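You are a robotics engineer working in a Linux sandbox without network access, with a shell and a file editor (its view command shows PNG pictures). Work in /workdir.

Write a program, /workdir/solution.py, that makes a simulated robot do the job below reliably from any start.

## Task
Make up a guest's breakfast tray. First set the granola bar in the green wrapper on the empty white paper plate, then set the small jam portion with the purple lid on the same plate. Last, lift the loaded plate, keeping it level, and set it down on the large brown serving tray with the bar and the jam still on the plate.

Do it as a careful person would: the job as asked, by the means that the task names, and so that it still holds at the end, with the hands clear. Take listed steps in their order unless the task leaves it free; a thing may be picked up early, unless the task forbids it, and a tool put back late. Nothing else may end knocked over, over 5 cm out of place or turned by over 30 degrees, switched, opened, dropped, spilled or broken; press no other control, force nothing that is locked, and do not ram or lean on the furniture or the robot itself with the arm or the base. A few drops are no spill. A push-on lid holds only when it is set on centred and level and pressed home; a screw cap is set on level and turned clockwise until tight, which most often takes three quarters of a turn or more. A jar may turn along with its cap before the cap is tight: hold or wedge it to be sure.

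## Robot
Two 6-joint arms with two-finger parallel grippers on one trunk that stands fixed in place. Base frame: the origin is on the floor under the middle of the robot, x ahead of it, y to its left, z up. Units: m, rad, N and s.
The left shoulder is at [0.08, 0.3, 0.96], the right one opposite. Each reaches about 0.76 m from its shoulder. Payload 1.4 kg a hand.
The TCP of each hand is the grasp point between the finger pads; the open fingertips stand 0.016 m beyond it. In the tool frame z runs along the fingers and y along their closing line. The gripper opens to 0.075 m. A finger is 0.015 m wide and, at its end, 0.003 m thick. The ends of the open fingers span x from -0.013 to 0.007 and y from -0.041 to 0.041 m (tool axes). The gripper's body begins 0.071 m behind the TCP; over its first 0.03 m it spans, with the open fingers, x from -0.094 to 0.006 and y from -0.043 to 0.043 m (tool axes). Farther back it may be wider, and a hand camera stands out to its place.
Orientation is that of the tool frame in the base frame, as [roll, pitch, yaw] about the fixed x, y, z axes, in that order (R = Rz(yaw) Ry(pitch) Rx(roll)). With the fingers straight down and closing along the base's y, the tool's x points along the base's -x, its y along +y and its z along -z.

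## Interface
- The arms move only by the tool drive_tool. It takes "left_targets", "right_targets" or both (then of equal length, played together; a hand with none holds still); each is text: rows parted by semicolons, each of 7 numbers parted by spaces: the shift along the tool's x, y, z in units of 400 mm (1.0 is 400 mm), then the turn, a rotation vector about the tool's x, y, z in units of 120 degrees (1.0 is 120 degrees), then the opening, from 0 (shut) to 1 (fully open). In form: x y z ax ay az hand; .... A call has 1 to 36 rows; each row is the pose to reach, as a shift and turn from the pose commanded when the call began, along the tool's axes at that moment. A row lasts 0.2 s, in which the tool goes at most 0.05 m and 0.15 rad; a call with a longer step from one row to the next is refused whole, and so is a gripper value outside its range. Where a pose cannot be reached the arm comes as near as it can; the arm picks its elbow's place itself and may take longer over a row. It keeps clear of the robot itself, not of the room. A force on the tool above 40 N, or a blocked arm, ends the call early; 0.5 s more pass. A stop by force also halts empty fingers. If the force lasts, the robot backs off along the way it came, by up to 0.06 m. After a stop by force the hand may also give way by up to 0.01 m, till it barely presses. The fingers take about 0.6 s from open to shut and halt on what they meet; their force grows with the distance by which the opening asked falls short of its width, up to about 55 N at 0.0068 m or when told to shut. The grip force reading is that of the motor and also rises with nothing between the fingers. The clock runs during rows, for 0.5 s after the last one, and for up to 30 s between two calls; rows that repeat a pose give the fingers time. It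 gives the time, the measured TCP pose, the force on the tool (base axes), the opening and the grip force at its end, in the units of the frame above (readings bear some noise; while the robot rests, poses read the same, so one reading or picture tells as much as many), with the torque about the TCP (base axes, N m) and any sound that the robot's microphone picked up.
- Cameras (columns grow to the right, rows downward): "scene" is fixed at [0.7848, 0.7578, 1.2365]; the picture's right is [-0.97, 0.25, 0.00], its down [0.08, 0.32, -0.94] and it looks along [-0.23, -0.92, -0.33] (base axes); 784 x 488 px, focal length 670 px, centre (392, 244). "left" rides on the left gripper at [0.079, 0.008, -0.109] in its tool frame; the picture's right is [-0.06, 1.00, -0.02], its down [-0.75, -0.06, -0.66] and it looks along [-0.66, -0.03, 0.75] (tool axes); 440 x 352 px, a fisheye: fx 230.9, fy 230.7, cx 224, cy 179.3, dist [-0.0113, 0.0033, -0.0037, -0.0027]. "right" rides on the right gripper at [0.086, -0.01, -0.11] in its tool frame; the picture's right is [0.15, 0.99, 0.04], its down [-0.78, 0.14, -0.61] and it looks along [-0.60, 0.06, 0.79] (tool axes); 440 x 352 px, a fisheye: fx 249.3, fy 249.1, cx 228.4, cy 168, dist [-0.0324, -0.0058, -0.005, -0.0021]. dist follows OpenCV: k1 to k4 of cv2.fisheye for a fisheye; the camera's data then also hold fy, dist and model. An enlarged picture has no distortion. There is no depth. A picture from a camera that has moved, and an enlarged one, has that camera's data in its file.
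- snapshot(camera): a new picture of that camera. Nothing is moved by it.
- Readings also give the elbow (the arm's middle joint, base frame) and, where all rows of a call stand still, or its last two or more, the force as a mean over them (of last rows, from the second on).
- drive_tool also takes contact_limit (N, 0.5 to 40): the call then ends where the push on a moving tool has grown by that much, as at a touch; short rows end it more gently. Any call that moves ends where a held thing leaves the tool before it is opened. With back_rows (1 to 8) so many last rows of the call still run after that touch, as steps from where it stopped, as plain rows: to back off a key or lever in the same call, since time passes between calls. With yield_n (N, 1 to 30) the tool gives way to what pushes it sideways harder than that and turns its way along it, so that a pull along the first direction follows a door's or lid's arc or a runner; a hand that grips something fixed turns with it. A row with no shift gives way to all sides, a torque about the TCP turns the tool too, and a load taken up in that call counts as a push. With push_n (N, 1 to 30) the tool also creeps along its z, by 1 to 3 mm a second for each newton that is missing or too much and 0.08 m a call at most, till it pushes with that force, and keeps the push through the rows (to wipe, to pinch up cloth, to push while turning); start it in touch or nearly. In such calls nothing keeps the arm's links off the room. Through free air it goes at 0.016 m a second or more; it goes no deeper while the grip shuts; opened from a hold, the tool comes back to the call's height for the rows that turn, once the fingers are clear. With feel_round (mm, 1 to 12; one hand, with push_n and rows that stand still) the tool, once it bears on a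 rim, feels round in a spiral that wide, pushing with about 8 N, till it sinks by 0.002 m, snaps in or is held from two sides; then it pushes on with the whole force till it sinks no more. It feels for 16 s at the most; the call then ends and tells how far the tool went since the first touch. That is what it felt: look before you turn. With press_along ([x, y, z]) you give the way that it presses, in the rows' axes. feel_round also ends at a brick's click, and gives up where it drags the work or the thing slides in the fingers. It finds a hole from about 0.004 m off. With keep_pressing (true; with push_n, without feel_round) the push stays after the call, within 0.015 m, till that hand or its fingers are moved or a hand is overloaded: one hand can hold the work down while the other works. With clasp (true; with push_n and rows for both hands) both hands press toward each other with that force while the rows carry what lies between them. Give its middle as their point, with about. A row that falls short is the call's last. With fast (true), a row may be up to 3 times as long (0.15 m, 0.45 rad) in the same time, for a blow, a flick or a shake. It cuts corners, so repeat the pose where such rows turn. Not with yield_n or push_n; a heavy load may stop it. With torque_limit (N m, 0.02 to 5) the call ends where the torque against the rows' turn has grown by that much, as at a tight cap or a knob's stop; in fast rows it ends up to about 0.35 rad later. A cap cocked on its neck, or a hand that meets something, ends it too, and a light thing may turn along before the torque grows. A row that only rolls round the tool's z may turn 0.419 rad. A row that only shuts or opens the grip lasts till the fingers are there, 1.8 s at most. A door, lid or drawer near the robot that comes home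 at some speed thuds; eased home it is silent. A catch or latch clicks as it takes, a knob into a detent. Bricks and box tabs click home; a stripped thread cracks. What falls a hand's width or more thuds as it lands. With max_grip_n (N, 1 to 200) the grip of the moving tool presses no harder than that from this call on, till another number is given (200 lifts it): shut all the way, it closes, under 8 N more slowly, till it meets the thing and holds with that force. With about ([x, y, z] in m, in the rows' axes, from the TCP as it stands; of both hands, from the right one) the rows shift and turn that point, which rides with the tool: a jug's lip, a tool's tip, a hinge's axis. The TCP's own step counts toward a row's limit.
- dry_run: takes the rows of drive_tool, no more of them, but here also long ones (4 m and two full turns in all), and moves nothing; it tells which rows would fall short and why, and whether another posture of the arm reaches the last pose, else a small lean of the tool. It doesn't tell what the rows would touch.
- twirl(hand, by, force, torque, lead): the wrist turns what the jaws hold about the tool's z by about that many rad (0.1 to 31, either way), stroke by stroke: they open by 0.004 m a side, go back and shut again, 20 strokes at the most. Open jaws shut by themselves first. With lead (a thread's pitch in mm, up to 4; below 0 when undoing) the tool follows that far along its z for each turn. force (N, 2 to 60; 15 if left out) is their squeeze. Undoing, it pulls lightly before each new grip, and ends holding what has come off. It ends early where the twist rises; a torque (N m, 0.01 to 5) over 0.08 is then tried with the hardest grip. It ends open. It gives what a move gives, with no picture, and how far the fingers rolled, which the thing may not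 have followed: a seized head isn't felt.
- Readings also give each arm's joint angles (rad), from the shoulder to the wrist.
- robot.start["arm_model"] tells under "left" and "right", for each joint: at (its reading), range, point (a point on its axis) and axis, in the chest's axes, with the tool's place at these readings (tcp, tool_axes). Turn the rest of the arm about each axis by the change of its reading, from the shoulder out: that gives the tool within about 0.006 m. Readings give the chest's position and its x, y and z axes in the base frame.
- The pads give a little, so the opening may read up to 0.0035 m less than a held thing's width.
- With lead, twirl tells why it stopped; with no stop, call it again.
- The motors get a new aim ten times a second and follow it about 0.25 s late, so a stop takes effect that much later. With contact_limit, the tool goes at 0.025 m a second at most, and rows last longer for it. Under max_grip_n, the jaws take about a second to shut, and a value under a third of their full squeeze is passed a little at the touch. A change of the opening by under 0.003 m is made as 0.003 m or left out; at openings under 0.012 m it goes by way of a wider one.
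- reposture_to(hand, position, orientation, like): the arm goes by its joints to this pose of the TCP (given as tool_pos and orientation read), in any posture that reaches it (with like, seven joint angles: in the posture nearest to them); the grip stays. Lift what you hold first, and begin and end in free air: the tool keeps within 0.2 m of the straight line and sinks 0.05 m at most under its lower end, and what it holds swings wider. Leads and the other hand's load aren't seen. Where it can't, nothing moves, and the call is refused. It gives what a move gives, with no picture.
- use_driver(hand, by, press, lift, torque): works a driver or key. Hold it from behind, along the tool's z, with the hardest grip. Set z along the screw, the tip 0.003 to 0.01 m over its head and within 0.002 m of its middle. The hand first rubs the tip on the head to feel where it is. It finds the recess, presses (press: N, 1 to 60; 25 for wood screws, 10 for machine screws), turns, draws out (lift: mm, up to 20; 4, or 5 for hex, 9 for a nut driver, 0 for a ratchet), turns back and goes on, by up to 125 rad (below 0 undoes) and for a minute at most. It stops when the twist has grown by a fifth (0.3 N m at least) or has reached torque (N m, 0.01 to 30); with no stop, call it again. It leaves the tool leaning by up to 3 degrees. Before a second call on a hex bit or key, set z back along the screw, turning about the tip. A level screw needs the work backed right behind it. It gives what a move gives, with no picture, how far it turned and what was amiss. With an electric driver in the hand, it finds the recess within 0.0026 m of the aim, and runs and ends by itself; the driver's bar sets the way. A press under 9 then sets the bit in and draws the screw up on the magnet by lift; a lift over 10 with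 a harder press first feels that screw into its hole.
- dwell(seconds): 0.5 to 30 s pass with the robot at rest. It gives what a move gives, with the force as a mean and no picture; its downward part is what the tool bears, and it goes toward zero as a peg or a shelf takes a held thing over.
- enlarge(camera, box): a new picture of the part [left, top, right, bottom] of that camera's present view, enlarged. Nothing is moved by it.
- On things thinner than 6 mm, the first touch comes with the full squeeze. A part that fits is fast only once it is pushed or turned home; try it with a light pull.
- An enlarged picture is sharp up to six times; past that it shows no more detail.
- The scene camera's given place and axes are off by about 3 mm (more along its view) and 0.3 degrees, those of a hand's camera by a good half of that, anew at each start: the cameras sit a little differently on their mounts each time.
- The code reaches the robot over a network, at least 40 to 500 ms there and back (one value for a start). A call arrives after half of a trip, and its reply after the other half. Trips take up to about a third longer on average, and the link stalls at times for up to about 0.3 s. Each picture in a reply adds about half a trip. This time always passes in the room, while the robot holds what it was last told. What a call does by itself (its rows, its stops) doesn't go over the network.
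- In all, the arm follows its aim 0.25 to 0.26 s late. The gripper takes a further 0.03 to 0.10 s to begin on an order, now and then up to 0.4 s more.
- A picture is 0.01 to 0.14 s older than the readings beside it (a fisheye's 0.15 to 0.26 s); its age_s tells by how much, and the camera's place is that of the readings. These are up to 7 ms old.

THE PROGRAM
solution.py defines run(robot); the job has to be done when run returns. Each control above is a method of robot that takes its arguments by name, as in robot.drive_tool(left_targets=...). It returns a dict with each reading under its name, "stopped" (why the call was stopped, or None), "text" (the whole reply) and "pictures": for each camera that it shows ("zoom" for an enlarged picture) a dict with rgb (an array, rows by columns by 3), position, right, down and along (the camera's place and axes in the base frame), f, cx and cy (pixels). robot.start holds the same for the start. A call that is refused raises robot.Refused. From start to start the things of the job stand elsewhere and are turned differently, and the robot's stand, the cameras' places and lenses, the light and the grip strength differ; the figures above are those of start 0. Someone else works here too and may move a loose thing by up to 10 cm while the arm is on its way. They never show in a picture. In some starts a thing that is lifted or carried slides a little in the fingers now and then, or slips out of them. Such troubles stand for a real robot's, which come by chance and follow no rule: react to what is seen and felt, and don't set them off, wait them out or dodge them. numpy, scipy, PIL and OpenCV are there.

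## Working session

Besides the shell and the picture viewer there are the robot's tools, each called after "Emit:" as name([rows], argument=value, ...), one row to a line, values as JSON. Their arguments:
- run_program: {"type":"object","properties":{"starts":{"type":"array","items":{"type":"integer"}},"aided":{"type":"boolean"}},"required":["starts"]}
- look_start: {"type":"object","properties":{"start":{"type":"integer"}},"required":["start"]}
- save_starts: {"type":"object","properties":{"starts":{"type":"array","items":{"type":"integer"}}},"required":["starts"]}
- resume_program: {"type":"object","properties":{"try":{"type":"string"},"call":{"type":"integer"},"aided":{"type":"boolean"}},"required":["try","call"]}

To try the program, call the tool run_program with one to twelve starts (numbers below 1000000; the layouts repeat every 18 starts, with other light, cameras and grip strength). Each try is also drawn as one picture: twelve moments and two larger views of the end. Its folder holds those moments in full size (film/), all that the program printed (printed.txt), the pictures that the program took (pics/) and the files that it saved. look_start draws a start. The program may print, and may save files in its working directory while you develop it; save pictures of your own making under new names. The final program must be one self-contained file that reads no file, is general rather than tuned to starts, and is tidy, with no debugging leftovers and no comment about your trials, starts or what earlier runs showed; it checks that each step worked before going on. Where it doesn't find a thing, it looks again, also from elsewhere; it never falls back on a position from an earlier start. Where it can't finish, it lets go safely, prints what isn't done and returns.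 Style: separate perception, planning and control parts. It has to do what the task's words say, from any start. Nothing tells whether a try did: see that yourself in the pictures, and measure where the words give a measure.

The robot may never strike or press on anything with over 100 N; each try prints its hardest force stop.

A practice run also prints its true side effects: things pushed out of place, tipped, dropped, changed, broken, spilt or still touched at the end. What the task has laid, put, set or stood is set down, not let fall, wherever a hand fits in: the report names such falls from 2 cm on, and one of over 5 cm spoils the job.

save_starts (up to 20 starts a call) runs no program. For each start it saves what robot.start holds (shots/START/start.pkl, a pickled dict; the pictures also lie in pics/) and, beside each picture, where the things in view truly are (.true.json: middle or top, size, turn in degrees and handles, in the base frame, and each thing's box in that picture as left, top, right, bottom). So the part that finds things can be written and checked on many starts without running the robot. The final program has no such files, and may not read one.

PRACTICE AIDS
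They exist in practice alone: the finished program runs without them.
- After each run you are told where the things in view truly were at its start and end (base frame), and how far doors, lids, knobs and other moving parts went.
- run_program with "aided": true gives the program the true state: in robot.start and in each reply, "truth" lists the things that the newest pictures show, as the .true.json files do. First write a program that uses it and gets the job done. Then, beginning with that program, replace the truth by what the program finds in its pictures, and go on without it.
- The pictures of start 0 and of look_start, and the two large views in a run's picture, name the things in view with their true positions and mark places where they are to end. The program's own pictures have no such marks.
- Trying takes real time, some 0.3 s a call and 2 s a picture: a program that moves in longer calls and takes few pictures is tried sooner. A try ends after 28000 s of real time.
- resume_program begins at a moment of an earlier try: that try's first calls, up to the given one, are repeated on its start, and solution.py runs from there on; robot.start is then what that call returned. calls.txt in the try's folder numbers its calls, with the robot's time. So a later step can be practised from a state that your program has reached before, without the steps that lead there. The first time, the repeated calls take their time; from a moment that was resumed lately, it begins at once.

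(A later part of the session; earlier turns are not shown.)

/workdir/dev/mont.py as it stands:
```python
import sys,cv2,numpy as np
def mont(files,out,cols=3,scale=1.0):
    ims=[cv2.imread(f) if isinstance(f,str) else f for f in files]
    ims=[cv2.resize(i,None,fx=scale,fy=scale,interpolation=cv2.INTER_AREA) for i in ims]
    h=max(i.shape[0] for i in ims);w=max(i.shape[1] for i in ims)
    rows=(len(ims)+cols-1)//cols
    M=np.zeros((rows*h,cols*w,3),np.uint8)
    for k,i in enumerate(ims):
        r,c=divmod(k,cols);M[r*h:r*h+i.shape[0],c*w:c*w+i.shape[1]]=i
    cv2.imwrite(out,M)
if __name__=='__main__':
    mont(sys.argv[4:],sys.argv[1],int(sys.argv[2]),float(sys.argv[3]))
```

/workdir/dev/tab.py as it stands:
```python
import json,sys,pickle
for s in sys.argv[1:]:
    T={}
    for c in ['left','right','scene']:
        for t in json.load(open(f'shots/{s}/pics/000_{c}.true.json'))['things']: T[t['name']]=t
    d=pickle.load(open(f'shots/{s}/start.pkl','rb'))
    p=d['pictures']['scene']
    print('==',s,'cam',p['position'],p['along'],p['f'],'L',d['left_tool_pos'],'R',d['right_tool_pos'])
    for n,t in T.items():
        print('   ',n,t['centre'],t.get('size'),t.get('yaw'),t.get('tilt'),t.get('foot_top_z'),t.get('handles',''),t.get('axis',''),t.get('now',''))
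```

```bash
cd /workdir; python3 dev/tab.py 18 19 23 31 | cut -c1-170; cat > solution.py <<'E'
import numpy as np, pickle
def run(robot):
    print(robot.start.keys())
    r=robot.enlarge(camera="scene", box=[540,300,740,470]); print(r["text"]); print({k:v for k,v in r["pictures"]["zoom"].items() if k!='rgb'}, r["pictures"]["zoom"]["rgb"].shape, r.keys())
    r=robot.enlarge(camera="scene", box=[345,260,545,375])
    r=robot.enlarge(camera="scene", box=[350,350,590,460])
    r=robot.enlarge(camera="scene", box=[370,90,530,250])
    r=robot.enlarge(camera="left", box=[120,100,340,276]); print({k:v for k,v in r["pictures"]["zoom"].items() if k!='rgb'}, r["pictures"]["zoom"]["rgb"].shape)
    rows=";".join(f"0 0 {-0.1*(i+1)} 0 0 0 1" for i in range(4))
    r=robot.drive_tool(left_targets=rows,right_targets=rows); print(r["text"]); print(r.keys(), r["pictures"].keys())
    r=robot.dry_run(left_targets="-1 0 0 0 0 0 1"); print(r)
    r=robot.snapshot(camera="left"); print(r["text"]); print(r.get("truth"))
    r=robot.dwell(seconds=0.5); print(r["text"]); print(r.get("truth"))
E
```

```text
== 18 cam [0.8997 0.7368 1.1977] [-0.3478 -0.8953 -0.2784] 670.4 L [0.3994, 0.3024, 0.8853] R [0.397, -0.2994, 0.8842]
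    granola bar [0.638, 0.21, 0.872] [0.11, 0.035, 0.016] -77.0 0 [0.864, 0.88]   
    paper plate [0.537, 0.028, 0.873] [0.216, 0.216, 0.017] -17.0 0 [0.864, 0.881]   
    jam portion [0.503, 0.225, 0.871] [0.034, 0.046, 0.013] -74.0 0 [0.864, 0.877]   
    serving tray [0.705, -0.324, 0.873] [0.4, 0.3, 0.018] -102.0 0 [0.864, 0.882]   
    plastic cup [0.748, 0.445, 0.911] [0.079, 0.079, 0.093] 29.0 0 [0.864, 0.957]   
    upper cutlery drawer [0.679, -0.481, 0.654] None None None None [[0.474, -0.49, 0.749]] [-1.0, -0.04, 0.0] 0.0
    crockery cupboard door [0.487, 0.238, 0.48] None None None None [[0.432, 0.454, 0.672]] [0.0, 0.0, 1.0] 0.0
== 19 cam [ 1.1992 -0.7788  1.3754] [-0.6188  0.6775 -0.3976] 670.4 L [0.2718, 0.5839, 0.8872] R [0.3974, -0.3032, 0.8845]
    granola bar [0.531, 0.408, 0.871] [0.11, 0.035, 0.016] -58.0 0 [0.863, 0.879]   
    paper plate [0.603, 0.091, 0.872] [0.216, 0.216, 0.017] 1.0 0 [0.863, 0.88]   
    jam portion [0.61, 0.313, 0.87] [0.036, 0.048, 0.014] 151.0 0 [0.863, 0.878]   
    serving tray [0.745, -0.249, 0.872] [0.4, 0.3, 0.018] -97.0 0 [0.863, 0.881]   
== 23 cam [ 0.5641 -1.473   1.3798] [ 0.0289  0.9484 -0.3156] 670.4 L [0.2621, 0.468, 1.0299] R [0.2517, -0.1049, 1.0312]
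    granola bar [0.661, 0.325, 0.866] [0.11, 0.035, 0.016] 39.0 0 [0.858, 0.874]   
    paper plate [0.596, -0.014, 0.866] [0.216, 0.216, 0.017] -13.0 0 [0.858, 0.875]   
    jam portion [0.75, 0.144, 0.865] [0.034, 0.046, 0.015] 117.0 0 [0.858, 0.873]   
    serving tray [0.635, -0.419, 0.867] [0.4, 0.3, 0.018] 12.0 0 [0.858, 0.876]   
== 31 cam [ 0.9447 -1.2013  1.3913] [-0.2586  0.9067 -0.3332] 670.4 L [0.3986, 0.298, 0.8854] R [0.3982, -0.2978, 0.8844]
    granola bar [0.68, 0.302, 0.882] [0.11, 0.035, 0.016] 128.0 0 [0.874, 0.89]   
    paper plate [0.584, 0.091, 0.882] [0.216, 0.216, 0.017] 10.0 0 [0.874, 0.891]   
    jam portion [0.558, 0.26, 0.881] [0.033, 0.044, 0.013] -14.0 0 [0.874, 0.887]   
    serving tray [0.701, -0.235, 0.883] [0.4, 0.3, 0.018] 94.0 0 [0.874, 0.892]   
    crockery cupboard door [0.445, 0.267, 0.49] None None None None [[0.32, 0.452, 0.681]] [0.0, 0.0, 1.0] 16.9
    upper cutlery drawer [0.75, -0.424, 0.664] None None None None [[0.546, -0.443, 0.759]] [-1.0, -0.09, 0.0] 0.0
```

Emit:
run_program(starts=[0], aided=true)

```text
start 0: the program ran to its end; ended at 4 s after 9 calls; force stops 0; side effects: none; picture: runs/003_start0/film.png
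truly, at the start (base frame, m): granola bar middle [0.638, 0.21, 0.872], turned -77.0 degrees; paper plate middle [0.537, 0.028, 0.873], turned -17.0 degrees; jam portion middle [0.503, 0.225, 0.871], turned -74.0 degrees; serving tray middle [0.705, -0.324, 0.873], turned -102.0 degrees; plastic cup middle [0.748, 0.445, 0.911], turned 29.0 degrees; upper cutlery drawer middle [0.679, -0.481, 0.654], slid to 0.0 (shut 0.0, open 0.42); crockery cupboard door middle [0.487, 0.238, 0.48], turned to 0.0 degrees (shut 0.0, open 100.0)
truly, at the end (base frame, m): granola bar middle [0.638, 0.21, 0.872], turned -77.0 degrees; paper plate middle [0.537, 0.028, 0.873], turned -17.0 degrees; jam portion middle [0.503, 0.225, 0.871], turned -74.0 degrees; serving tray middle [0.705, -0.324, 0.873], turned -102.0 degrees; plastic cup middle [0.748, 0.445, 0.911], turned 29.0 degrees
truly, parts that move: upper cutlery drawer slides from 0 (shut) to 420 (open) mm: 0 at the start, 0 to 0 on the way, 0 at the end; crockery cupboard door turns from 0 (shut) to 100 (open) degrees: 0 at the start, 0 to 0 on the way, 0 at the end
 -0.324, 0.873], 'size': [0.4, 0.3, 0.018], 'yaw': -102.0, 'tilt': 0, 'foot_top_z': [0.864, 0.882]}, {'name': 'plastic cup', 'centre': [0.748, 0.445, 0.911], 'size': [0.079, 0.079, 0.093], 'yaw': 29.0, 'tilt': 0, 'foot_top_z': [0.864, 0.957]}], 'pictures': {}}
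taken
[{'name': 'granola bar', 'centre': [0.638, 0.21, 0.872], 'size': [0.11, 0.035, 0.016], 'yaw': -77.0, 'tilt': 0, 'foot_top_z': [0.864, 0.88]}, {'name': 'paper plate', 'centre': [0.537, 0.028, 0.873], 'size': [0.216, 0.216, 0.017], 'yaw': -17.0, 'tilt': 0, 'foot_top_z': [0.864, 0.881]}, {'name': 'jam portion', 'centre': [0.503, 0.225, 0.871], 'size': [0.034, 0.046, 0.013], 'yaw': -74.0, 'tilt': 0, 'foot_top_z': [0.864, 0.877]}, {'name': 'serving tray', 'centre': [0.705, -0.324, 0.873], 'size': [0.4, 0.3, 0.018], 'yaw': -102.0, 'tilt': 0, 'foot_top_z': [0.864, 0.882]}, {'name': 'plastic cup', 'centre': [0.748, 0.445, 0.911], 'size': [0.079, 0.079, 0.093], 'yaw': 29.0, 'tilt': 0, 'foot_top_z': [0.864, 0.957]}]
t: 3.7
left_tool_pos: [0.4056, 0.2987, 1.0129]
left_orientation: [-3.135, 0.057, 3.133]
left_force: [-5.2, 0.3, -3.3]
left_mean force: [-5.21, -0.34, -3.47]
left_wrist_torque: [-0.01, -0.26, 0.02]
left_gripper_width: 0.0749
left_finger_force: 0.0
left_joint angles: [0.002, 0.429, 0.0, 1.161, 1.494, 1.564, -0.007]
left_elbow: [0.19, 0.3, 1.1999]
right_tool_pos: [0.3965, -0.2994, 1.0087]
right_orientation: [-3.136, 0.0, -3.133]
right_force: [-1.1, 0.3, 0.2]
right_mean force: [-1.72, -0.01, -1.12]
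right_wrist_torque: [-0.01, 0.0, 0.01]
right_gripper_width: 0.0749
right_finger_force: 0.1
right_joint angles: [0.005, 0.443, 0.0, 1.166, 1.532, 1.576, -0.003]
right_elbow: [0.1929, -0.2991, 1.199]
chest position: [-0.0, 0.0001, 0.9602]
chest axes: [[1.0, 0.0, 0.0], [0.0, 1.0, 0.0], [0.0, 0.0, 1.0]]
[{'name': 'granola bar', 'centre': [0.638, 0.21, 0.872], 'size': [0.11, 0.035, 0.016], 'yaw': -77.0, 'tilt': 0, 'foot_top_z': [0.864, 0.88]}, {'name': 'paper plate', 'centre': [0.537, 0.028, 0.873], 'size': [0.216, 0.216, 0.017], 'yaw': -17.0, 'tilt': 0, 'foot_top_z': [0.864, 0.881]}, {'name': 'jam portion', 'centre': [0.503, 0.225, 0.871], 'size': [0.034, 0.046, 0.013], 'yaw': -74.0, 'tilt': 0, 'foot_top_z': [0.864, 0.877]}, {'name': 'serving tray', 'centre': [0.705, -0.324, 0.873], 'size': [0.4, 0.3, 0.018], 'yaw': -102.0, 'tilt': 0, 'foot_top_z': [0.864, 0.882]}, {'name': 'plastic cup', 'centre': [0.748, 0.445, 0.911], 'size': [0.079, 0.079, 0.093], 'yaw': 29.0, 'tilt': 0, 'foot_top_z': [0.864, 0.957]}]
```

```bash
cd /workdir/runs/003_start0; ls . pics film; cat calls.txt | cut -c1-200; cut -c1-500 printed.txt | head -34; python3 ../../dev/mont.py ../../dev/m1.png 2 1 $(ls pics/*zoom*.png | head -4)
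```

```text
.:
calls.txt
film
film.png
pics
printed.txt
solution.py

film:
00_0s.png
01_0s.png
02_0s.png
03_0s.png
04_0s.png
05_0s.png
06_4s.png
07_4s.png
08_4s.png
09_4s.png
10_4s.png
11_4s.png

pics:
000_left.json
000_left.png
000_right.json
000_right.png
000_scene.json
000_scene.png
001_zoom.json
001_zoom.png
002_zoom.json
002_zoom.png
003_zoom.json
003_zoom.png
004_zoom.json
004_zoom.png
005_zoom.json
005_zoom.png
008_left.json
008_left.png
1 0.1 s enlarge
2 0.3 s enlarge
3 0.5 s enlarge
4 0.6 s enlarge
5 0.8 s enlarge
6 2.3 s drive_tool
7 2.4 s dry_run
8 2.5 s snapshot
9 3.7 s dwell
dict_keys(['stopped', 'text', 't', 'left_tool_pos', 'left_orientation', 'left_force', 'left_wrist_torque', 'left_gripper_width', 'left_finger_force', 'left_joint angles', 'left_elbow', 'right_tool_pos', 'right_orientation', 'right_force', 'right_wrist_torque', 'right_gripper_width', 'right_finger_force', 'right_joint angles', 'right_elbow', 'chest position', 'chest axes', 'truth', 'pictures', 'arm_model'])
2.87 times; it has an f, cx and cy of its own
{'position': array([0.7848, 0.7578, 1.2365]), 'right': array([-0.9694,  0.2455,  0.    ]), 'down': array([ 0.0806,  0.3184, -0.9445]), 'along': array([-0.2319, -0.9156, -0.3284]), 'f': 1924.4, 'cx': -319.9, 'cy': -160.8, 'age_s': 0.105} (488, 784, 3) dict_keys(['stopped', 'text', '2.87 times; it has an f, cx and cy of its own', 'truth', 'pictures'])
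{'position': array([0.3191, 0.3086, 0.9937]), 'right': array([0.071 , 0.9975, 0.0088]), 'down': array([ 0.7402, -0.0585,  0.6698]), 'along': array([ 0.6686, -0.041 , -0.7425]), 'f': 395.4, 'cx': 205.5, 'cy': 200.3, 'age_s': 0.223} (440, 440, 3)
t: 2.3
left_tool_pos: [0.4056, 0.2987, 1.0129]
left_orientation: [-3.135, 0.057, 3.133]
left_force: [-5.6, 0.9, -4.7]
left_wrist_torque: [0.0, -0.31, -0.01]
left_gripper_width: 0.0749
left_finger_force: 0.1
left_joint angles: [0.002, 0.429, 0.0, 1.161, 1.494, 1.564, -0.007]
left_elbow: [0.19, 0.3, 1.1999]
left hand out of reach, approached as far as the arm can: row 4 (row 4: joint 4 at its end (1 is at the shoulder); short by 0.031 m and 0.0 rad)
right_tool_pos: [0.3966, -0.2996, 1.0088]
right_orientation: [-3.136, 0.0, -3.133]
right_force: [2.4, 0.0, 0.7]
right_wrist_torque: [-0.01, 0.02, -0.01]
right_gripper_width: 0.0749
right_finger_force: 0.0
right_joint angles: [0.005, 0.443, 0.0, 1.166, 1.532, 1.576, -0.003]
right_elbow: [0.1929, -0.2991, 1.199]
right hand out of reach, approached as far as the arm can: row 4 (row 4: joint 4 at its end (1 is at the shoulder); short by 0.034 m and 0.0 rad)
left joints allow a turn about the tool's z of: [2.094, -2.094]
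right joints allow a turn about the tool's z of: [2.094, -2.094]
chest position: [-0.0, 0.0001, 0.9602]
chest axes: [[1.0, 0.0, 0.0], [0.0, 1.0, 0.0], [0.0, 0.0, 1.0]]
dict_keys(['stopped', 'text', 't', 'left_tool_pos', 'left_orientation', 'left_force', 'left_wrist_torque', 'left_gripper_width', 'left_finger_force', 'left_joint angles', 'left_elbow', 'left hand out of reach, approached as far as the arm can', 'right_tool_pos', 'right_orientation', 'right_force', 'right_wrist_torque', 'right_gripper_width', 'right_finger_force', 'right_joint angles', 'right_elbow', 'right hand out of reach, approached as far as the arm can', "left joints allow a turn about the 
{'stopped': None, 'text': 'left hand would fall short: row 1 (row 1: joint 4 at its end (1 is at the shoulder); short by 0.396 m and 0.0 rad; no clear posture reaches the last pose from here)', 'left hand would fall short': 'row 1 (row 1: joint 4 at its end (1 is at the shoulder); short by 0.396 m and 0.0 rad; no clear posture reaches the last pose from here)', 'truth': [{'name': 'granola bar', 'centre': [0.638, 0.21, 0.872], 'size': [0.11, 0.035, 0.016], 'yaw': -77.0, 'tilt': 0, 'foot_top_z': [
taken
[{'name': 'granola bar', 'centre': [0.638, 0.21, 0.872], 'size': [0.11, 0.035, 0.016], 'yaw': -77.0, 'tilt': 0, 'foot_top_z': [0.864, 0.88]}, {'name': 'paper plate', 'centre': [0.537, 0.028, 0.873], 'size': [0.216, 0.216, 0.017], 'yaw': -17.0, 'tilt': 0, 'foot_top_z': [0.864, 0.881]}, {'name': 'jam portion', 'centre': [0.503, 0.225, 0.871], 'size': [0.034, 0.046, 0.013], 'yaw': -74.0, 'tilt': 0, 'foot_top_z': [0.864, 0.877]}, {'name': 'serving tray', 'centre': [0.705, -0.324, 0.873], 'size': [0.
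t: 3.7
left_tool_pos: [0.4056, 0.2987, 1.0129]
left_orientation: [-3.135, 0.057, 3.133]
```

View /workdir/dev/m1.png

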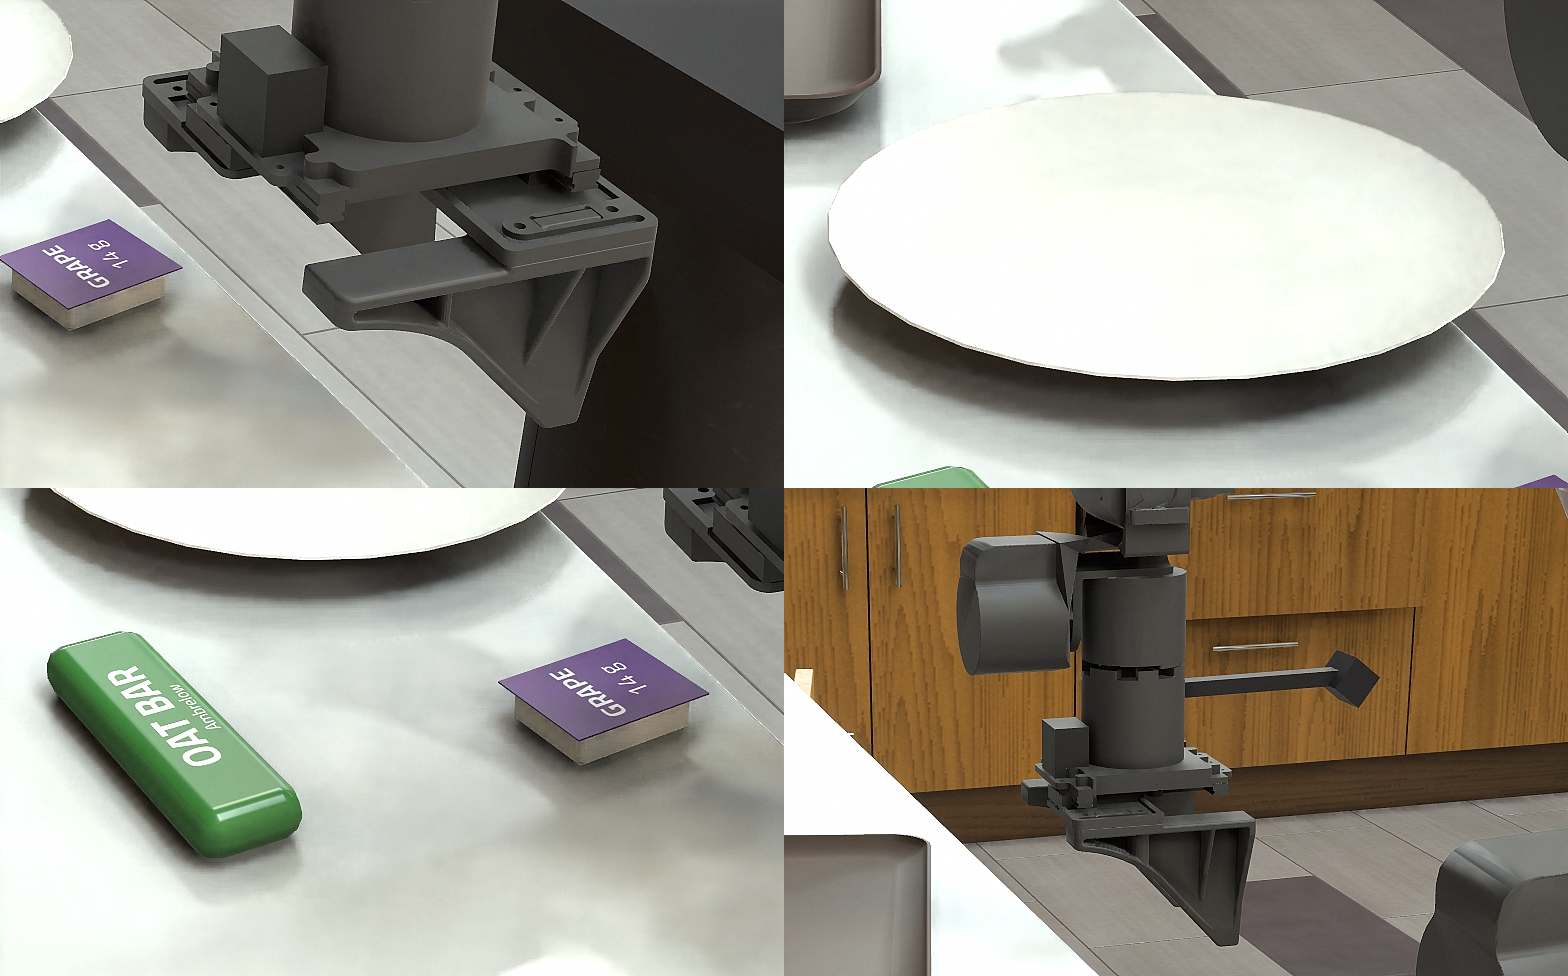

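```bash
cd /workdir; cat > dev/kin.py <<'E'
import numpy as np, pickle, json
from scipy.spatial.transform import Rotation as Rot
def rot(axis,a): return Rot.from_rotvec(np.asarray(axis,float)*a).as_matrix()
def unit(v): v=np.asarray(v,float); return v/np.linalg.norm(v)
def wrap(a): return (a+np.pi)%(2*np.pi)-np.pi
UP=np.array([0,0,1.])
class Kin:
    def __init__(s,start,side):
        m=start['arm_model'][side]; use=[0,1,3,4,5,6]
        chest=np.array(start['chest position'])
        s.q0=np.array(m['at'])[use]; s.lim=np.array(m['range'])[use]
        s.pt=np.array(m['point'])[use]+chest; s.ax=np.array([unit(m['axis'][i]) for i in use])
        s.tcp=np.array(m['tcp'])+chest; s.R0=Rot.from_matrix(np.array(m['tool_axes']).T).as_matrix()
        w=s.pt[4]+s.ax[4]*((s.pt[5]-s.pt[4])@s.ax[4])
        s.wt=s.R0.T@(w-s.tcp)
        s.l1=np.linalg.norm(s.pt[2]-s.pt[1]); s.l2=np.linalg.norm(s.pt[3]-s.pt[2]); s.l3=np.linalg.norm(w-s.pt[3])
        s.off=np.linalg.norm((s.pt[1]-s.pt[0])[:2])
        s.sign=np.sign([s.ax[0][2],1,1,1,s.ax[4]@np.cross(s.R0[:,2],s.ax[1]),s.ax[5]@s.R0[:,2]])
        s.zero=s.q0-s.sign*s._geo(s.tcp,s.R0)
    def _geo(s,p,R):
        w=p+R@s.wt-s.pt[0]; az=np.arctan2(w[1],w[0])
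        out=np.array([np.cos(az),np.sin(az),0]); n=np.cross(UP,out); z=R[:,2]
        a=unit(np.cross(z,n)); d=np.cross(n,a)
        k=w+s.pt[0]-s.l3*d
        u=(k-s.pt[0])@out-s.off; v=k[2]-s.pt[1][2]
        c=(u*u+v*v-s.l1**2-s.l2**2)/(2*s.l1*s.l2)
        if abs(c)>1: return None
        e=np.arccos(c); sh=np.arctan2(u,v)-np.arctan2(s.l2*np.sin(e),s.l1+s.l2*c)
        wp=np.arctan2(d@out,d[2])%(2*np.pi)-sh-e
        return np.array([az,sh,e,wp,np.arctan2(z@n,z@d),np.arctan2(R[:,1]@a,-R[:,0]@a)])
    def ik(s,p,R):
        g=s._geo(np.asarray(p,float),R)
        return None if g is None else s.zero+s.sign*g
    def margin(s,p,R):
        q=s.ik(p,R)
        return -1 if q is None else min((q-s.lim[:,0]).min(),(s.lim[:,1]-q).min())
    def fk(s,q):
        R=np.eye(3);t=np.zeros(3)
        for i in range(6):
            Q=rot(s.ax[i],q[i]-s.q0[i]); t=t+R@(s.pt[i]-Q@s.pt[i]); R=R@Q
        return t+R@s.tcp,R@s.R0
DOWN=np.diag([-1.,1,-1])
def grip(yaw,lean,side=0):
    return rot(UP,yaw)@rot([1,0,0],side)@rot([0,1,0],-lean)@DOWN
def truth(s):
    T={}
    for c in ['left','right','scene']:
        for t in json.load(open(f'/workdir/shots/{s}/pics/000_{c}.true.json'))['things']: T[t['name']]=t
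    return T
def start(s): return pickle.load(open(f'/workdir/shots/{s}/start.pkl','rb'))
if __name__=='__main__':
    rng=np.random.default_rng(0)
    for s in (0,2,5,7):
      st=start(s)
      for side in ('left','right'):
        k=Kin(st,side); print(side,k.wt.round(4),round(k.l1,4),round(k.l2,4),round(k.l3,4),k.sign,k.zero.round(3), st[side+'_orientation'])
        err=0
        for _ in range(50):
            q=k.q0+rng.uniform(-.6,.6,6); p,R=k.fk(q); err=max(err,abs(k.ik(p,R)-q).max())
        print(err)
    for s in range(18):
        st=start(s);T=truth(s);K={h:Kin(st,h) for h in('left','right')}
        for n,dy in(('granola bar',[0,180]),('jam portion',[90,270]),('jam portion',[0,180])):
            t=T[n];p=np.array(t['centre']);best=[]
            for d in dy:
                for lean in sorted(range(-70,71,2),key=abs):
                    R=grip(np.radians(t['yaw']+d),np.radians(lean))
                    if K['left'].margin(p-0.011*R[:,2],R)>0.1: best.append((round(np.degrees(wrap(np.radians(t['yaw']+d)))),lean));break
            print(s,n[:3],dy[0],p[:2],'r=%.3f'%np.hypot(p[0]-.06,p[1]-.3),best,end=' | ')
        print()
E
python3 dev/kin.py
```

```text
left [-0.044  -0.     -0.1663] 0.264 0.2522 0.074 [-1.  1.  1.  1.  1. -1.] [ 0.     0.     0.24  -0.24   1.571 -0.   ] [-3.135, 0.014, 3.132]
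0.00011542962777633115
right [-4.400e-02  1.000e-04 -1.664e-01] 0.264 0.2522 0.074 [ 1.  1.  1.  1. -1.  1.] [-0.    -0.     0.241 -0.24   1.571  0.   ] [-3.136, 0.0, -3.134]
0.0004484834765112744
left [-0.0441  0.     -0.1663] 0.264 0.2523 0.074 [-1.  1.  1.  1.  1. -1.] [ 0.     0.     0.24  -0.24   1.571 -0.   ] [3.135, -0.014, -3.14]
0.0005520245376431365
right [-4.400e-02 -1.000e-04 -1.663e-01] 0.264 0.2523 0.0739 [ 1.  1.  1.  1. -1.  1.] [ 0.     0.     0.24  -0.24   1.571  0.   ] [3.133, -0.002, -3.138]
0.00045988147451181405
left [-4.400e-02  1.000e-04 -1.664e-01] 0.264 0.2523 0.074 [-1.  1.  1.  1.  1. -1.] [-0.     0.     0.24  -0.24   1.571  0.   ] [3.137, 0.002, 3.131]
3.141801401677834
right [-0.044  -0.     -0.1663] 0.264 0.2522 0.074 [ 1.  1.  1.  1. -1.  1.] [-0.    -0.     0.24  -0.24   1.571 -0.   ] [-3.136, 0.004, -3.136]
0.00021743496236170667
left [-0.0441 -0.     -0.1662] 0.264 0.2522 0.074 [-1.  1.  1.  1.  1. -1.] [-0.    -0.     0.241 -0.24   1.571 -0.   ] [3.129, 0.002, -3.138]
0.0027897853714609067
right [-0.044  -0.     -0.1663] 0.264 0.2523 0.0741 [ 1.  1.  1.  1. -1.  1.] [-0.     0.     0.24  -0.24   1.571 -0.   ] [-3.141, 0.008, -3.14]
0.00013640507616119457
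0 gra 0 [0.638 0.21 ] r=0.585 [(-77, 66), (103, -60)] | 0 jam 90 [0.503 0.225] r=0.449 [(16, 0)] | 0 jam 0 [0.503 0.225] r=0.449 [(-74, 0), (106, 0)] | 
1 gra 0 [0.531 0.408] r=0.483 [(-58, 2), (122, 0)] | 1 jam 90 [0.61  0.313] r=0.550 [(-119, -16), (61, 30)] | 1 jam 0 [0.61  0.313] r=0.550 [(-29, 22)] | 
2 gra 0 [0.642 0.194] r=0.592 [(-55, 36)] | 2 jam 90 [0.672 0.099] r=0.644 [] | 2 jam 0 [0.672 0.099] r=0.644 [(-32, 40)] | 
3 gra 0 [0.631 0.41 ] r=0.581 [(-7, 28)] | 3 jam 90 [0.621 0.313] r=0.561 [(-45, 28)] | 3 jam 0 [0.621 0.313] r=0.561 [(45, 28)] | 
4 gra 0 [0.668 0.303] r=0.608 [(-13, 34)] | 4 jam 90 [0.661 0.185] r=0.612 [(43, 52)] | 4 jam 0 [0.661 0.185] r=0.612 [(-47, 40)] | 
5 gra 0 [0.661 0.325] r=0.602 [(39, 36)] | 5 jam 90 [0.75  0.144] r=0.707 [(27, 70)] | 5 jam 0 [0.75  0.144] r=0.707 [] | 
6 gra 0 [0.543 0.289] r=0.483 [(-7, 6)] | 6 jam 90 [0.664 0.33 ] r=0.605 [(-26, 34)] | 6 jam 0 [0.664 0.33 ] r=0.605 [(-116, -44), (64, 58)] | 
7 gra 0 [0.59  0.297] r=0.530 [(114, -6), (-66, 22)] | 7 jam 90 [0.633 0.18 ] r=0.585 [(-24, 28)] | 7 jam 0 [0.633 0.18 ] r=0.585 [] | 
8 gra 0 [0.515 0.358] r=0.459 [(-109, 0), (71, 0)] | 8 jam 90 [0.585 0.383] r=0.532 [] | 8 jam 0 [0.585 0.383] r=0.532 [(-1, 16)] | 
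9 gra 0 [0.678 0.293] r=0.618 [(-61, 62)] | 9 jam 90 [0.554 0.334] r=0.495 [(-15, 8)] | 9 jam 0 [0.554 0.334] r=0.495 [(75, 6), (-105, 0)] | 
10 gra 0 [0.523 0.32 ] r=0.463 [(95, 0), (-85, 0)] | 10 jam 90 [0.524 0.189] r=0.477 [(-24, 4)] | 10 jam 0 [0.524 0.189] r=0.477 [(-114, 0), (66, 0)] | 
11 gra 0 [0.653 0.269] r=0.594 [(35, 36)] | 11 jam 90 [0.581 0.127] r=0.549 [(6, 22)] | 11 jam 0 [0.581 0.127] r=0.549 [(-84, 36), (96, -18)] | 
12 gra 0 [0.62  0.213] r=0.567 [(31, 28)] | 12 jam 90 [0.598 0.079] r=0.582 [(-57, 30)] | 12 jam 0 [0.598 0.079] r=0.582 [(33, 40)] | 
13 gra 0 [0.68  0.302] r=0.620 [(-52, 52)] | 13 jam 90 [0.558 0.26 ] r=0.500 [(76, 20), (-104, -4)] | 13 jam 0 [0.558 0.26 ] r=0.500 [(-14, 10)] | 
14 gra 0 [0.6   0.286] r=0.540 [(2, 18)] | 14 jam 90 [0.568 0.206] r=0.517 [(-31, 14)] | 14 jam 0 [0.568 0.206] r=0.517 [(-121, -4), (59, 20)] | 
15 gra 0 [0.624 0.203] r=0.572 [(38, 32)] | 15 jam 90 [0.724 0.186] r=0.674 [(-7, 48)] | 15 jam 0 [0.724 0.186] r=0.674 [] | 
16 gra 0 [0.591 0.404] r=0.541 [] | 16 jam 90 [0.688 0.201] r=0.636 [(5, 40)] | 16 jam 0 [0.688 0.201] r=0.636 [] | 
17 gra 0 [0.581 0.39 ] r=0.529 [(-42, 18)] | 17 jam 90 [0.574 0.288] r=0.514 [(115, 0), (-65, 14)] | 17 jam 0 [0.574 0.288] r=0.514 [(25, 12)] | 
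```

```bash
cd /workdir; cat > dev/cams.py <<'E'
from kin import *
for s in range(36):
    st=start(s); o=[]
    for h in('left','right'):
        p=st['pictures'][h];R=Rot.from_euler('xyz',st[h+'_orientation']).as_matrix()
        o.append(f"{(R.T@(p['position']-st[h+'_tool_pos'])).round(3)} {(R.T@p['along']).round(2)} f{p['f']:.0f} {p.get('model','pin')[:3]} {p['rgb'].shape[:2]}")
    p=st['pictures']['scene']
    print(s,*o,p['position'].round(2),p.get('dist'))
E
cd dev; python3 cams.py
```

```text
0 [ 0.079  0.009 -0.109] [-0.66 -0.03  0.75] f231 fis (352, 440) [ 0.086 -0.011 -0.11 ] [-0.6   0.06  0.79] f249 fis (352, 440) [0.78 0.76 1.24] None
1 [ 0.078  0.003 -0.108] [-0.57 -0.01  0.82] f231 fis (352, 440) [ 0.079 -0.015 -0.111] [-0.61  0.08  0.79] f227 fis (352, 440) [ 0.98 -1.28  1.38] None
2 [ 0.083  0.009 -0.109] [-0.59 -0.02  0.81] f228 fis (352, 440) [ 0.082 -0.011 -0.107] [-0.6   0.01  0.8 ] f238 fis (352, 440) [ 1.02 -1.    1.39] None
3 [ 0.082  0.011 -0.106] [-0.6  -0.05  0.8 ] f256 fis (352, 440) [ 0.081 -0.009 -0.109] [-0.65  0.03  0.76] f240 fis (352, 440) [ 0.87 -0.96  1.42] None
4 [ 0.081  0.01  -0.11 ] [-0.65 -0.08  0.76] f240 fis (352, 440) [ 0.083 -0.004 -0.108] [-0.56  0.06  0.83] f231 fis (352, 440) [ 0.9  -0.96  1.36] None
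5 [ 0.083  0.009 -0.11 ] [-0.63 -0.    0.78] f232 fis (352, 440) [ 0.081 -0.013 -0.111] [-0.67  0.05  0.74] f249 fis (352, 440) [1.01 0.72 1.32] None
6 [ 0.081  0.004 -0.11 ] [-0.54 -0.08  0.84] f238 fis (352, 440) [ 0.086 -0.012 -0.108] [-0.55  0.05  0.84] f227 fis (352, 440) [ 0.81 -1.01  1.3 ] None
7 [ 0.08   0.01  -0.109] [-0.54 -0.08  0.84] f235 fis (352, 440) [ 0.077 -0.006 -0.107] [-0.63  0.12  0.77] f246 fis (352, 440) [0.76 1.24 1.54] None
8 [ 0.075  0.012 -0.106] [-0.6  -0.06  0.79] f236 fis (352, 440) [ 0.08  -0.009 -0.107] [-0.58 -0.    0.81] f232 fis (352, 440) [0.97 1.03 1.37] None
9 [ 0.084  0.005 -0.111] [-0.55 -0.05  0.83] f242 fis (352, 440) [ 0.075 -0.013 -0.106] [-0.65  0.08  0.76] f232 fis (352, 440) [ 0.84 -0.98  1.38] None
10 [ 0.081  0.008 -0.109] [-0.63 -0.01  0.77] f241 fis (352, 440) [ 0.085 -0.015 -0.108] [-0.58  0.04  0.81] f242 fis (352, 440) [ 1.01 -0.97  1.21] None
11 [ 0.078  0.01  -0.11 ] [-0.57 -0.11  0.81] f235 fis (352, 440) [ 0.081 -0.011 -0.111] [-0.56 -0.    0.83] f230 fis (352, 440) [ 0.7  -1.08  1.25] None
12 [ 0.078  0.011 -0.11 ] [-0.55 -0.03  0.83] f236 fis (352, 440) [ 0.081 -0.015 -0.108] [-0.59  0.1   0.8 ] f239 fis (352, 440) [ 0.86 -1.09  1.36] None
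13 [ 0.08   0.003 -0.109] [-0.64  0.    0.77] f232 fis (352, 440) [ 0.083 -0.006 -0.106] [-0.61  0.06  0.79] f259 fis (352, 440) [1.   0.68 1.38] None
14 [ 0.082  0.01  -0.107] [-0.6  -0.03  0.8 ] f238 fis (352, 440) [ 0.083 -0.006 -0.106] [-0.56  0.11  0.82] f238 fis (352, 440) [ 0.95 -0.96  1.35] None
15 [ 0.079  0.007 -0.109] [-0.63 -0.02  0.77] f225 fis (352, 440) [ 0.084 -0.006 -0.107] [-0.56  0.05  0.83] f225 fis (352, 440) [ 0.84 -1.05  1.21] None
16 [ 0.083  0.008 -0.112] [-0.57 -0.02  0.82] f252 fis (352, 440) [ 0.08  -0.015 -0.111] [-0.63  0.04  0.77] f240 fis (352, 440) [ 0.45 -0.97  1.36] None
17 [ 0.083  0.013 -0.106] [-0.61 -0.09  0.79] f236 fis (352, 440) [ 0.084 -0.004 -0.111] [-0.57  0.04  0.82] f238 fis (352, 440) [0.56 1.3  1.59] None
18 [ 0.083  0.01  -0.11 ] [-0.65 -0.02  0.76] f237 fis (352, 440) [ 0.08  -0.014 -0.11 ] [-0.57  0.    0.82] f253 fis (352, 440) [0.9  0.74 1.2 ] None
19 [ 0.08   0.007 -0.106] [-0.58 -0.11  0.81] f244 fis (352, 440) [ 0.088 -0.012 -0.11 ] [-0.57  0.01  0.82] f254 fis (352, 440) [ 1.2  -0.78  1.38] None
20 [ 0.084  0.011 -0.112] [-0.55 -0.1   0.83] f236 fis (352, 440) [ 0.084 -0.007 -0.105] [-0.66  0.07  0.75] f235 fis (352, 440) [ 0.71 -1.44  1.41] None
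21 [ 0.083  0.012 -0.109] [-0.6  -0.12  0.79] f245 fis (352, 440) [ 0.076 -0.014 -0.106] [-0.62  0.05  0.78] f243 fis (352, 440) [ 1.01 -0.96  1.21] None
22 [ 0.081  0.007 -0.106] [-0.56  0.01  0.83] f238 fis (352, 440) [ 0.084 -0.007 -0.11 ] [-0.56  0.02  0.83] f232 fis (352, 440) [ 0.61 -1.3   1.54] None
23 [ 0.081  0.014 -0.11 ] [-0.61 -0.1   0.79] f229 fis (352, 440) [ 0.081 -0.009 -0.106] [-0.65  0.01  0.76] f240 fis (352, 440) [ 0.56 -1.47  1.38] None
24 [ 0.078  0.008 -0.11 ] [-0.58  0.    0.81] f223 fis (352, 440) [ 0.085 -0.006 -0.111] [-0.55  0.11  0.83] f226 fis (352, 440) [0.8  1.   1.18] None
25 [ 0.075  0.014 -0.106] [-0.57 -0.06  0.82] f247 fis (352, 440) [ 0.078 -0.014 -0.108] [-0.64  0.09  0.76] f253 fis (352, 440) [-0.01 -0.89  1.24] None
26 [ 0.078  0.003 -0.109] [-0.61 -0.12  0.79] f244 fis (352, 440) [ 0.076 -0.011 -0.107] [-0.63  0.05  0.77] f240 fis (352, 440) [ 0.7  -0.83  1.34] None
27 [ 0.079  0.012 -0.109] [-0.57 -0.03  0.82] f232 fis (352, 440) [ 0.084 -0.011 -0.108] [-0.59 -0.01  0.81] f232 fis (352, 440) [ 0.68 -1.09  1.25] None
28 [ 0.085  0.005 -0.109] [-0.6  -0.13  0.79] f251 fis (352, 440) [ 0.077 -0.012 -0.106] [-0.67  0.09  0.74] f240 fis (352, 440) [ 0.62 -1.    1.42] None
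29 [ 0.079  0.009 -0.108] [-0.57 -0.03  0.82] f250 fis (352, 440) [ 0.079 -0.008 -0.106] [-0.57  0.1   0.81] f234 fis (352, 440) [ 0.91 -0.99  1.39] None
30 [ 0.086  0.007 -0.112] [-0.61 -0.03  0.79] f246 fis (352, 440) [ 0.079 -0.011 -0.107] [-0.54  0.03  0.84] f238 fis (352, 440) [ 0.75 -1.15  1.25] None
31 [ 0.078  0.007 -0.112] [-0.67 -0.05  0.74] f226 fis (352, 440) [ 0.087 -0.006 -0.11 ] [-0.62  0.11  0.77] f252 fis (352, 440) [ 0.94 -1.2   1.39] None
32 [ 0.08   0.008 -0.11 ] [-0.59 -0.    0.81] f235 fis (352, 440) [ 0.088 -0.015 -0.111] [-0.56  0.05  0.83] f220 fis (352, 440) [ 0.7  -1.03  1.34] None
33 [ 0.077  0.005 -0.106] [-0.64 -0.    0.77] f239 fis (352, 440) [ 0.081 -0.008 -0.107] [-0.6  -0.01  0.8 ] f248 fis (352, 440) [0.91 0.73 1.37] None
34 [ 0.077  0.005 -0.109] [-0.64 -0.13  0.76] f258 fis (352, 440) [ 0.079 -0.012 -0.106] [-0.59  0.1   0.8 ] f236 fis (352, 440) [ 1.05 -0.87  1.37] None
35 [ 0.084  0.006 -0.107] [-0.66 -0.12  0.74] f249 fis (352, 440) [ 0.076 -0.006 -0.106] [-0.67  0.06  0.74] f240 fis (352, 440) [ 1.21 -0.83  1.3 ] None
```

```bash
cd /workdir; python3 dev/mont.py dev/m1.png 4 0.55 $(for i in $(seq 19 34); do echo shots/$i/pics/000_scene.png; done)
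```

```text
(no output)
```

View /workdir/dev/m1.png

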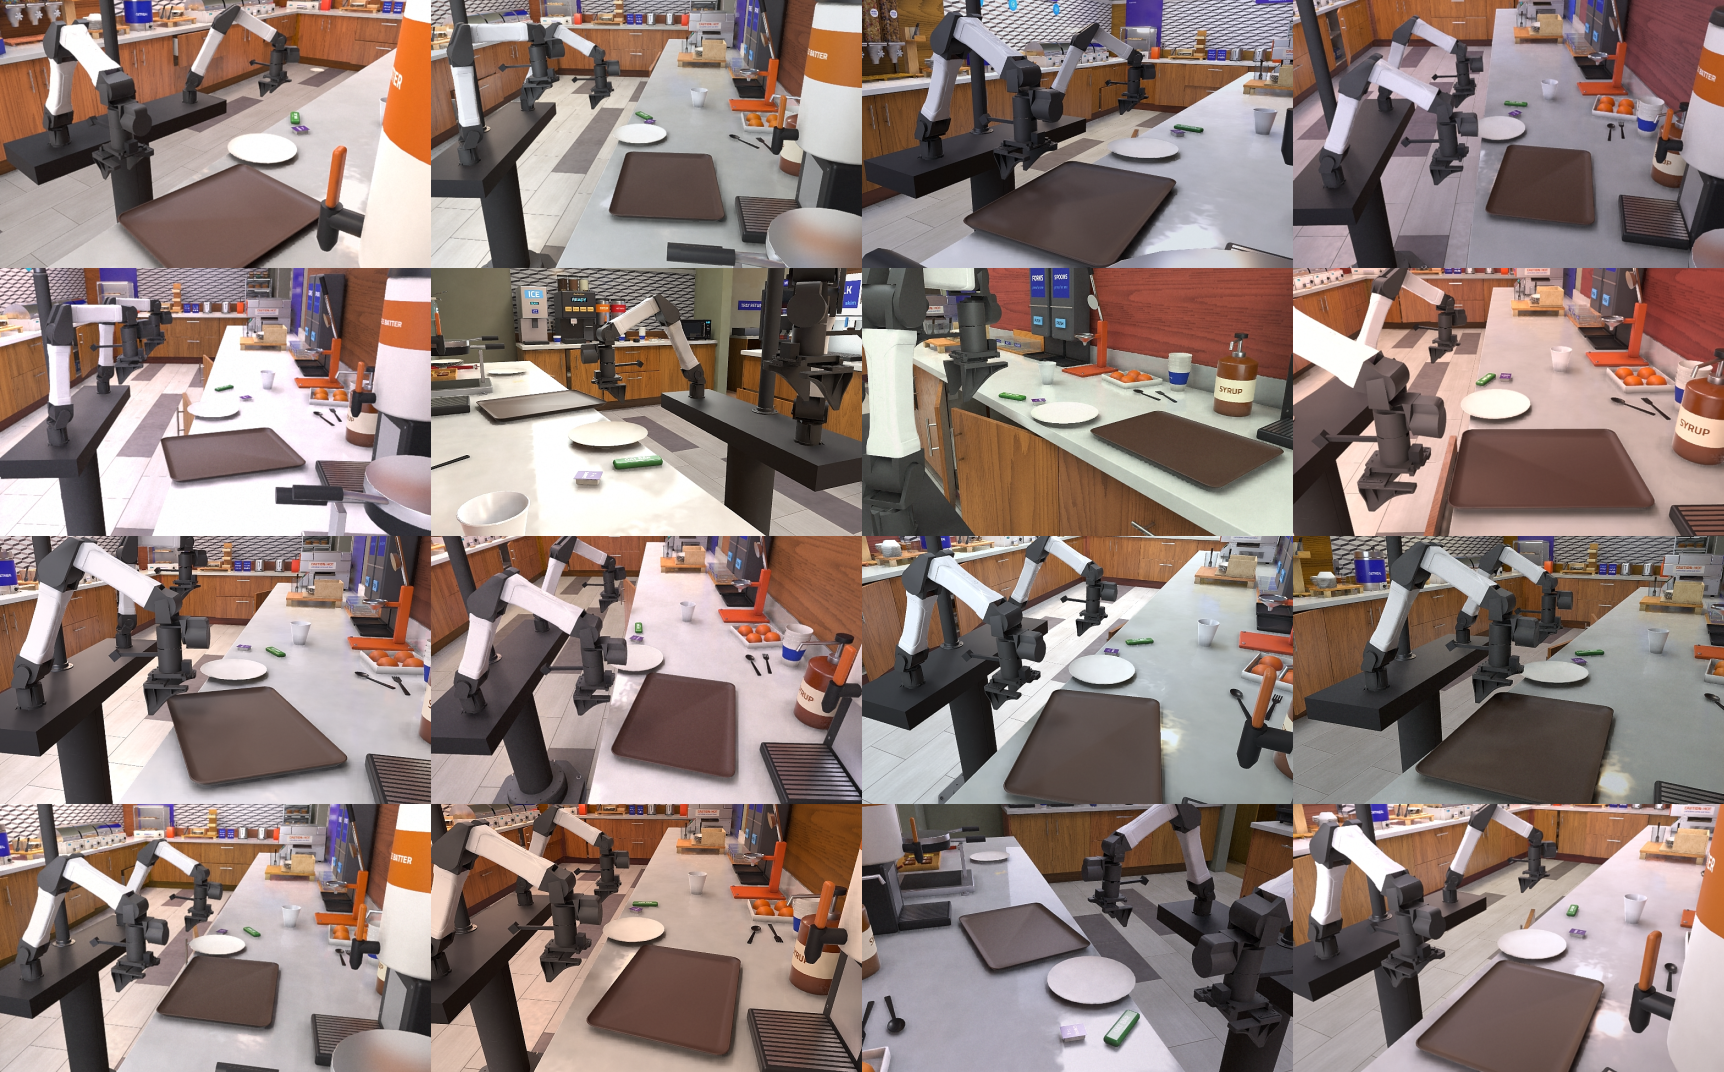

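```bash
cd /workdir; cat > dev/explib.py <<'E'
class Arm:
    def __init__(s,robot,side):
        s.r=robot;s.side=side;s.k=Kin(robot.start,side);s.take(robot.start);s.cp,s.cR=s.p,s.R;s.op=1.
    def take(s,r):
        s.last=r;s.p=np.array(r[s.side+'_tool_pos']);s.R=Rot.from_euler('xyz',r[s.side+'_orientation']).as_matrix()
        s.F=np.array(r[s.side+'_force']);s.w=r[s.side+'_gripper_width'];s.q=np.array(r[s.side+'_joint angles'])[[0,1,3,4,5,6]]
    def say(s,tag=''):
        qc=s.k.ik(s.cp,s.cR)
        ex=[k+': '+str(v) for k,v in s.last.items() if not k.startswith(('left_','right_','chest','text','t','pictures','left joints','right joints')) and v]
        print(tag,s.side[0],'t',s.last['t'],'p',s.p.round(4),'e',((s.p-s.cp)*1e3).round(1),'r',np.degrees(Rot.from_matrix(s.R@s.cR.T).as_rotvec()).round(1),'dq',None if qc is None else np.degrees(s.q-qc).round(1),'F',s.F,'w',s.w,s.last[s.side+'_finger_force'],*ex)
    def post(s,p,R):
        q=s.k.ik(p,R)
        r=s.r.reposture_to(hand=s.side,position=list(map(float,p)),orientation=list(map(float,Rot.from_matrix(R).as_euler('xyz'))),like=[float(x) for x in np.insert(q,2,0)])
        s.take(r);s.cp,s.cR=np.array(p,float),R;s.say('post')
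    def move(s,p,R=None,op=None,step=.03,n=1,tag='move',**kw):
        p=np.array(p,float);R=s.cR if R is None else R;op=s.op if op is None else op
        d=s.cR.T@(p-s.cp);a=Rot.from_matrix(s.cR.T@R).as_rotvec()
        n=max(n,int(np.ceil(max(np.linalg.norm(d)/step,np.linalg.norm(a)/.12))))
        rows=';'.join(' '.join('%.5f'%v for v in [*(d*t/.4),*(a*t/np.radians(120)),op]) for t in np.arange(1,n+1)/n)
        r=s.r.drive_tool(**{s.side+'_targets':rows},**kw);s.take(r);s.cp,s.cR,s.op=p,R,op;s.say(tag);return r
LOG=[]
def shot(robot,cam,tag,arm=None,box=None):
    r=robot.snapshot(camera=cam) if box is None else robot.enlarge(camera=cam,box=[int(b) for b in box])
    p=dict(list(r['pictures'].values())[0]);p.update(tag=tag,cam=cam,truth=r.get('truth'))
    if arm: p.update(tp=arm.p,tR=arm.R,q=arm.q,w=arm.w,side=arm.side,cp=arm.cp,cR=arm.cR)
    LOG.append(p);pickle.dump(LOG,open('log.pkl','wb'));return p
def zoom_at(robot,P,tag,arm=None,half=.12):
    c=robot.start['pictures']['scene'];d=np.array(P)-c['position'];z=d@c['along']
    u=c['cx']+c['f']*(d@c['right'])/z;v=c['cy']+c['f']*(d@c['down'])/z;h=c['f']*half/z
    u=np.clip(u,h,784-h);v=np.clip(v,h*.62,488-h*.62)
    return shot(robot,'scene',tag,arm,[u-h,v-h*.62,u+h,v+h*.62])
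def things(r): return {t['name'].split()[0]:t for t in r['truth']}
def rimpose(az,pitch,sgn=1):
    return rot(UP,az)@rot([0,1,0],-(np.pi/2-pitch))@DOWN@rot([0,0,1],sgn*np.pi/2)
rad=np.radians
E
cat > dev/build.sh <<'E'
#!/bin/bash
cd /workdir; (sed '/^def truth/,$d' dev/kin.py; cat dev/explib.py $1) > solution.py
E
chmod +x dev/build.sh
cat > dev/e1.py <<'E'
def run(robot):
    T=things(robot.start);L=Arm(robot,'left');Rr=Arm(robot,'right')
    h=T['paper']['foot_top_z'][0];pc=np.array(T['paper']['centre']);bar=np.array(T['granola']['centre']);jam=np.array(T['jam']['centre'])
    for a in (L,Rr):
        if a.p[2]<.98: a.move([*a.p[:2],.99])
    L.post([.5,.27,1.1],grip(rad(-4),rad(20)));shot(robot,'left','survey',L)
    Rr.post([.5,-.3,1.1],grip(0,rad(20)));shot(robot,'right','survey',Rr)
    L.move([.47,.1,1.1],grip(rad(-26),rad(20)));shot(robot,'left','survey',L)
    for o in (pc,jam,bar):
        az=np.arctan2(o[1]-.3,o[0]-.06);R=grip(az,rad(42))
        L.move(o-.07*R[:,2]+.03*UP,R);shot(robot,'left','hover',L)
    zoom_at(robot,L.p,'tips',L)
    L.move([.45,.35,1.05],grip(0,rad(20)))
    az=np.arctan2(pc[1]+.3,pc[0]-.06);u=np.array([np.cos(az),np.sin(az),0])
    Rr.move(np.array([.06,-.3,1.08])+.44*u,grip(az,rad(15)));shot(robot,'right','survey',Rr)
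    for sg in (1,-1):
        R=rimpose(az,rad(30),sg)
        p=pc-.16*u+.1*UP;print(np.degrees(Rr.k.ik(p,R)))
        Rr.move(p,R);shot(robot,'right','rim',Rr)
        p=pc-.17*u+.035*UP;print(np.degrees(Rr.k.ik(p,R)))
        Rr.move(p,R,op=.35);shot(robot,'right','rim',Rr);zoom_at(robot,Rr.p-.03*R[:,2],'rim',Rr,.16)
        Rr.move(p+.1*UP,R);Rr.move(p+.1*UP,grip(az,rad(50)))
E
dev/build.sh dev/e1.py
```

```text
(no output)
```

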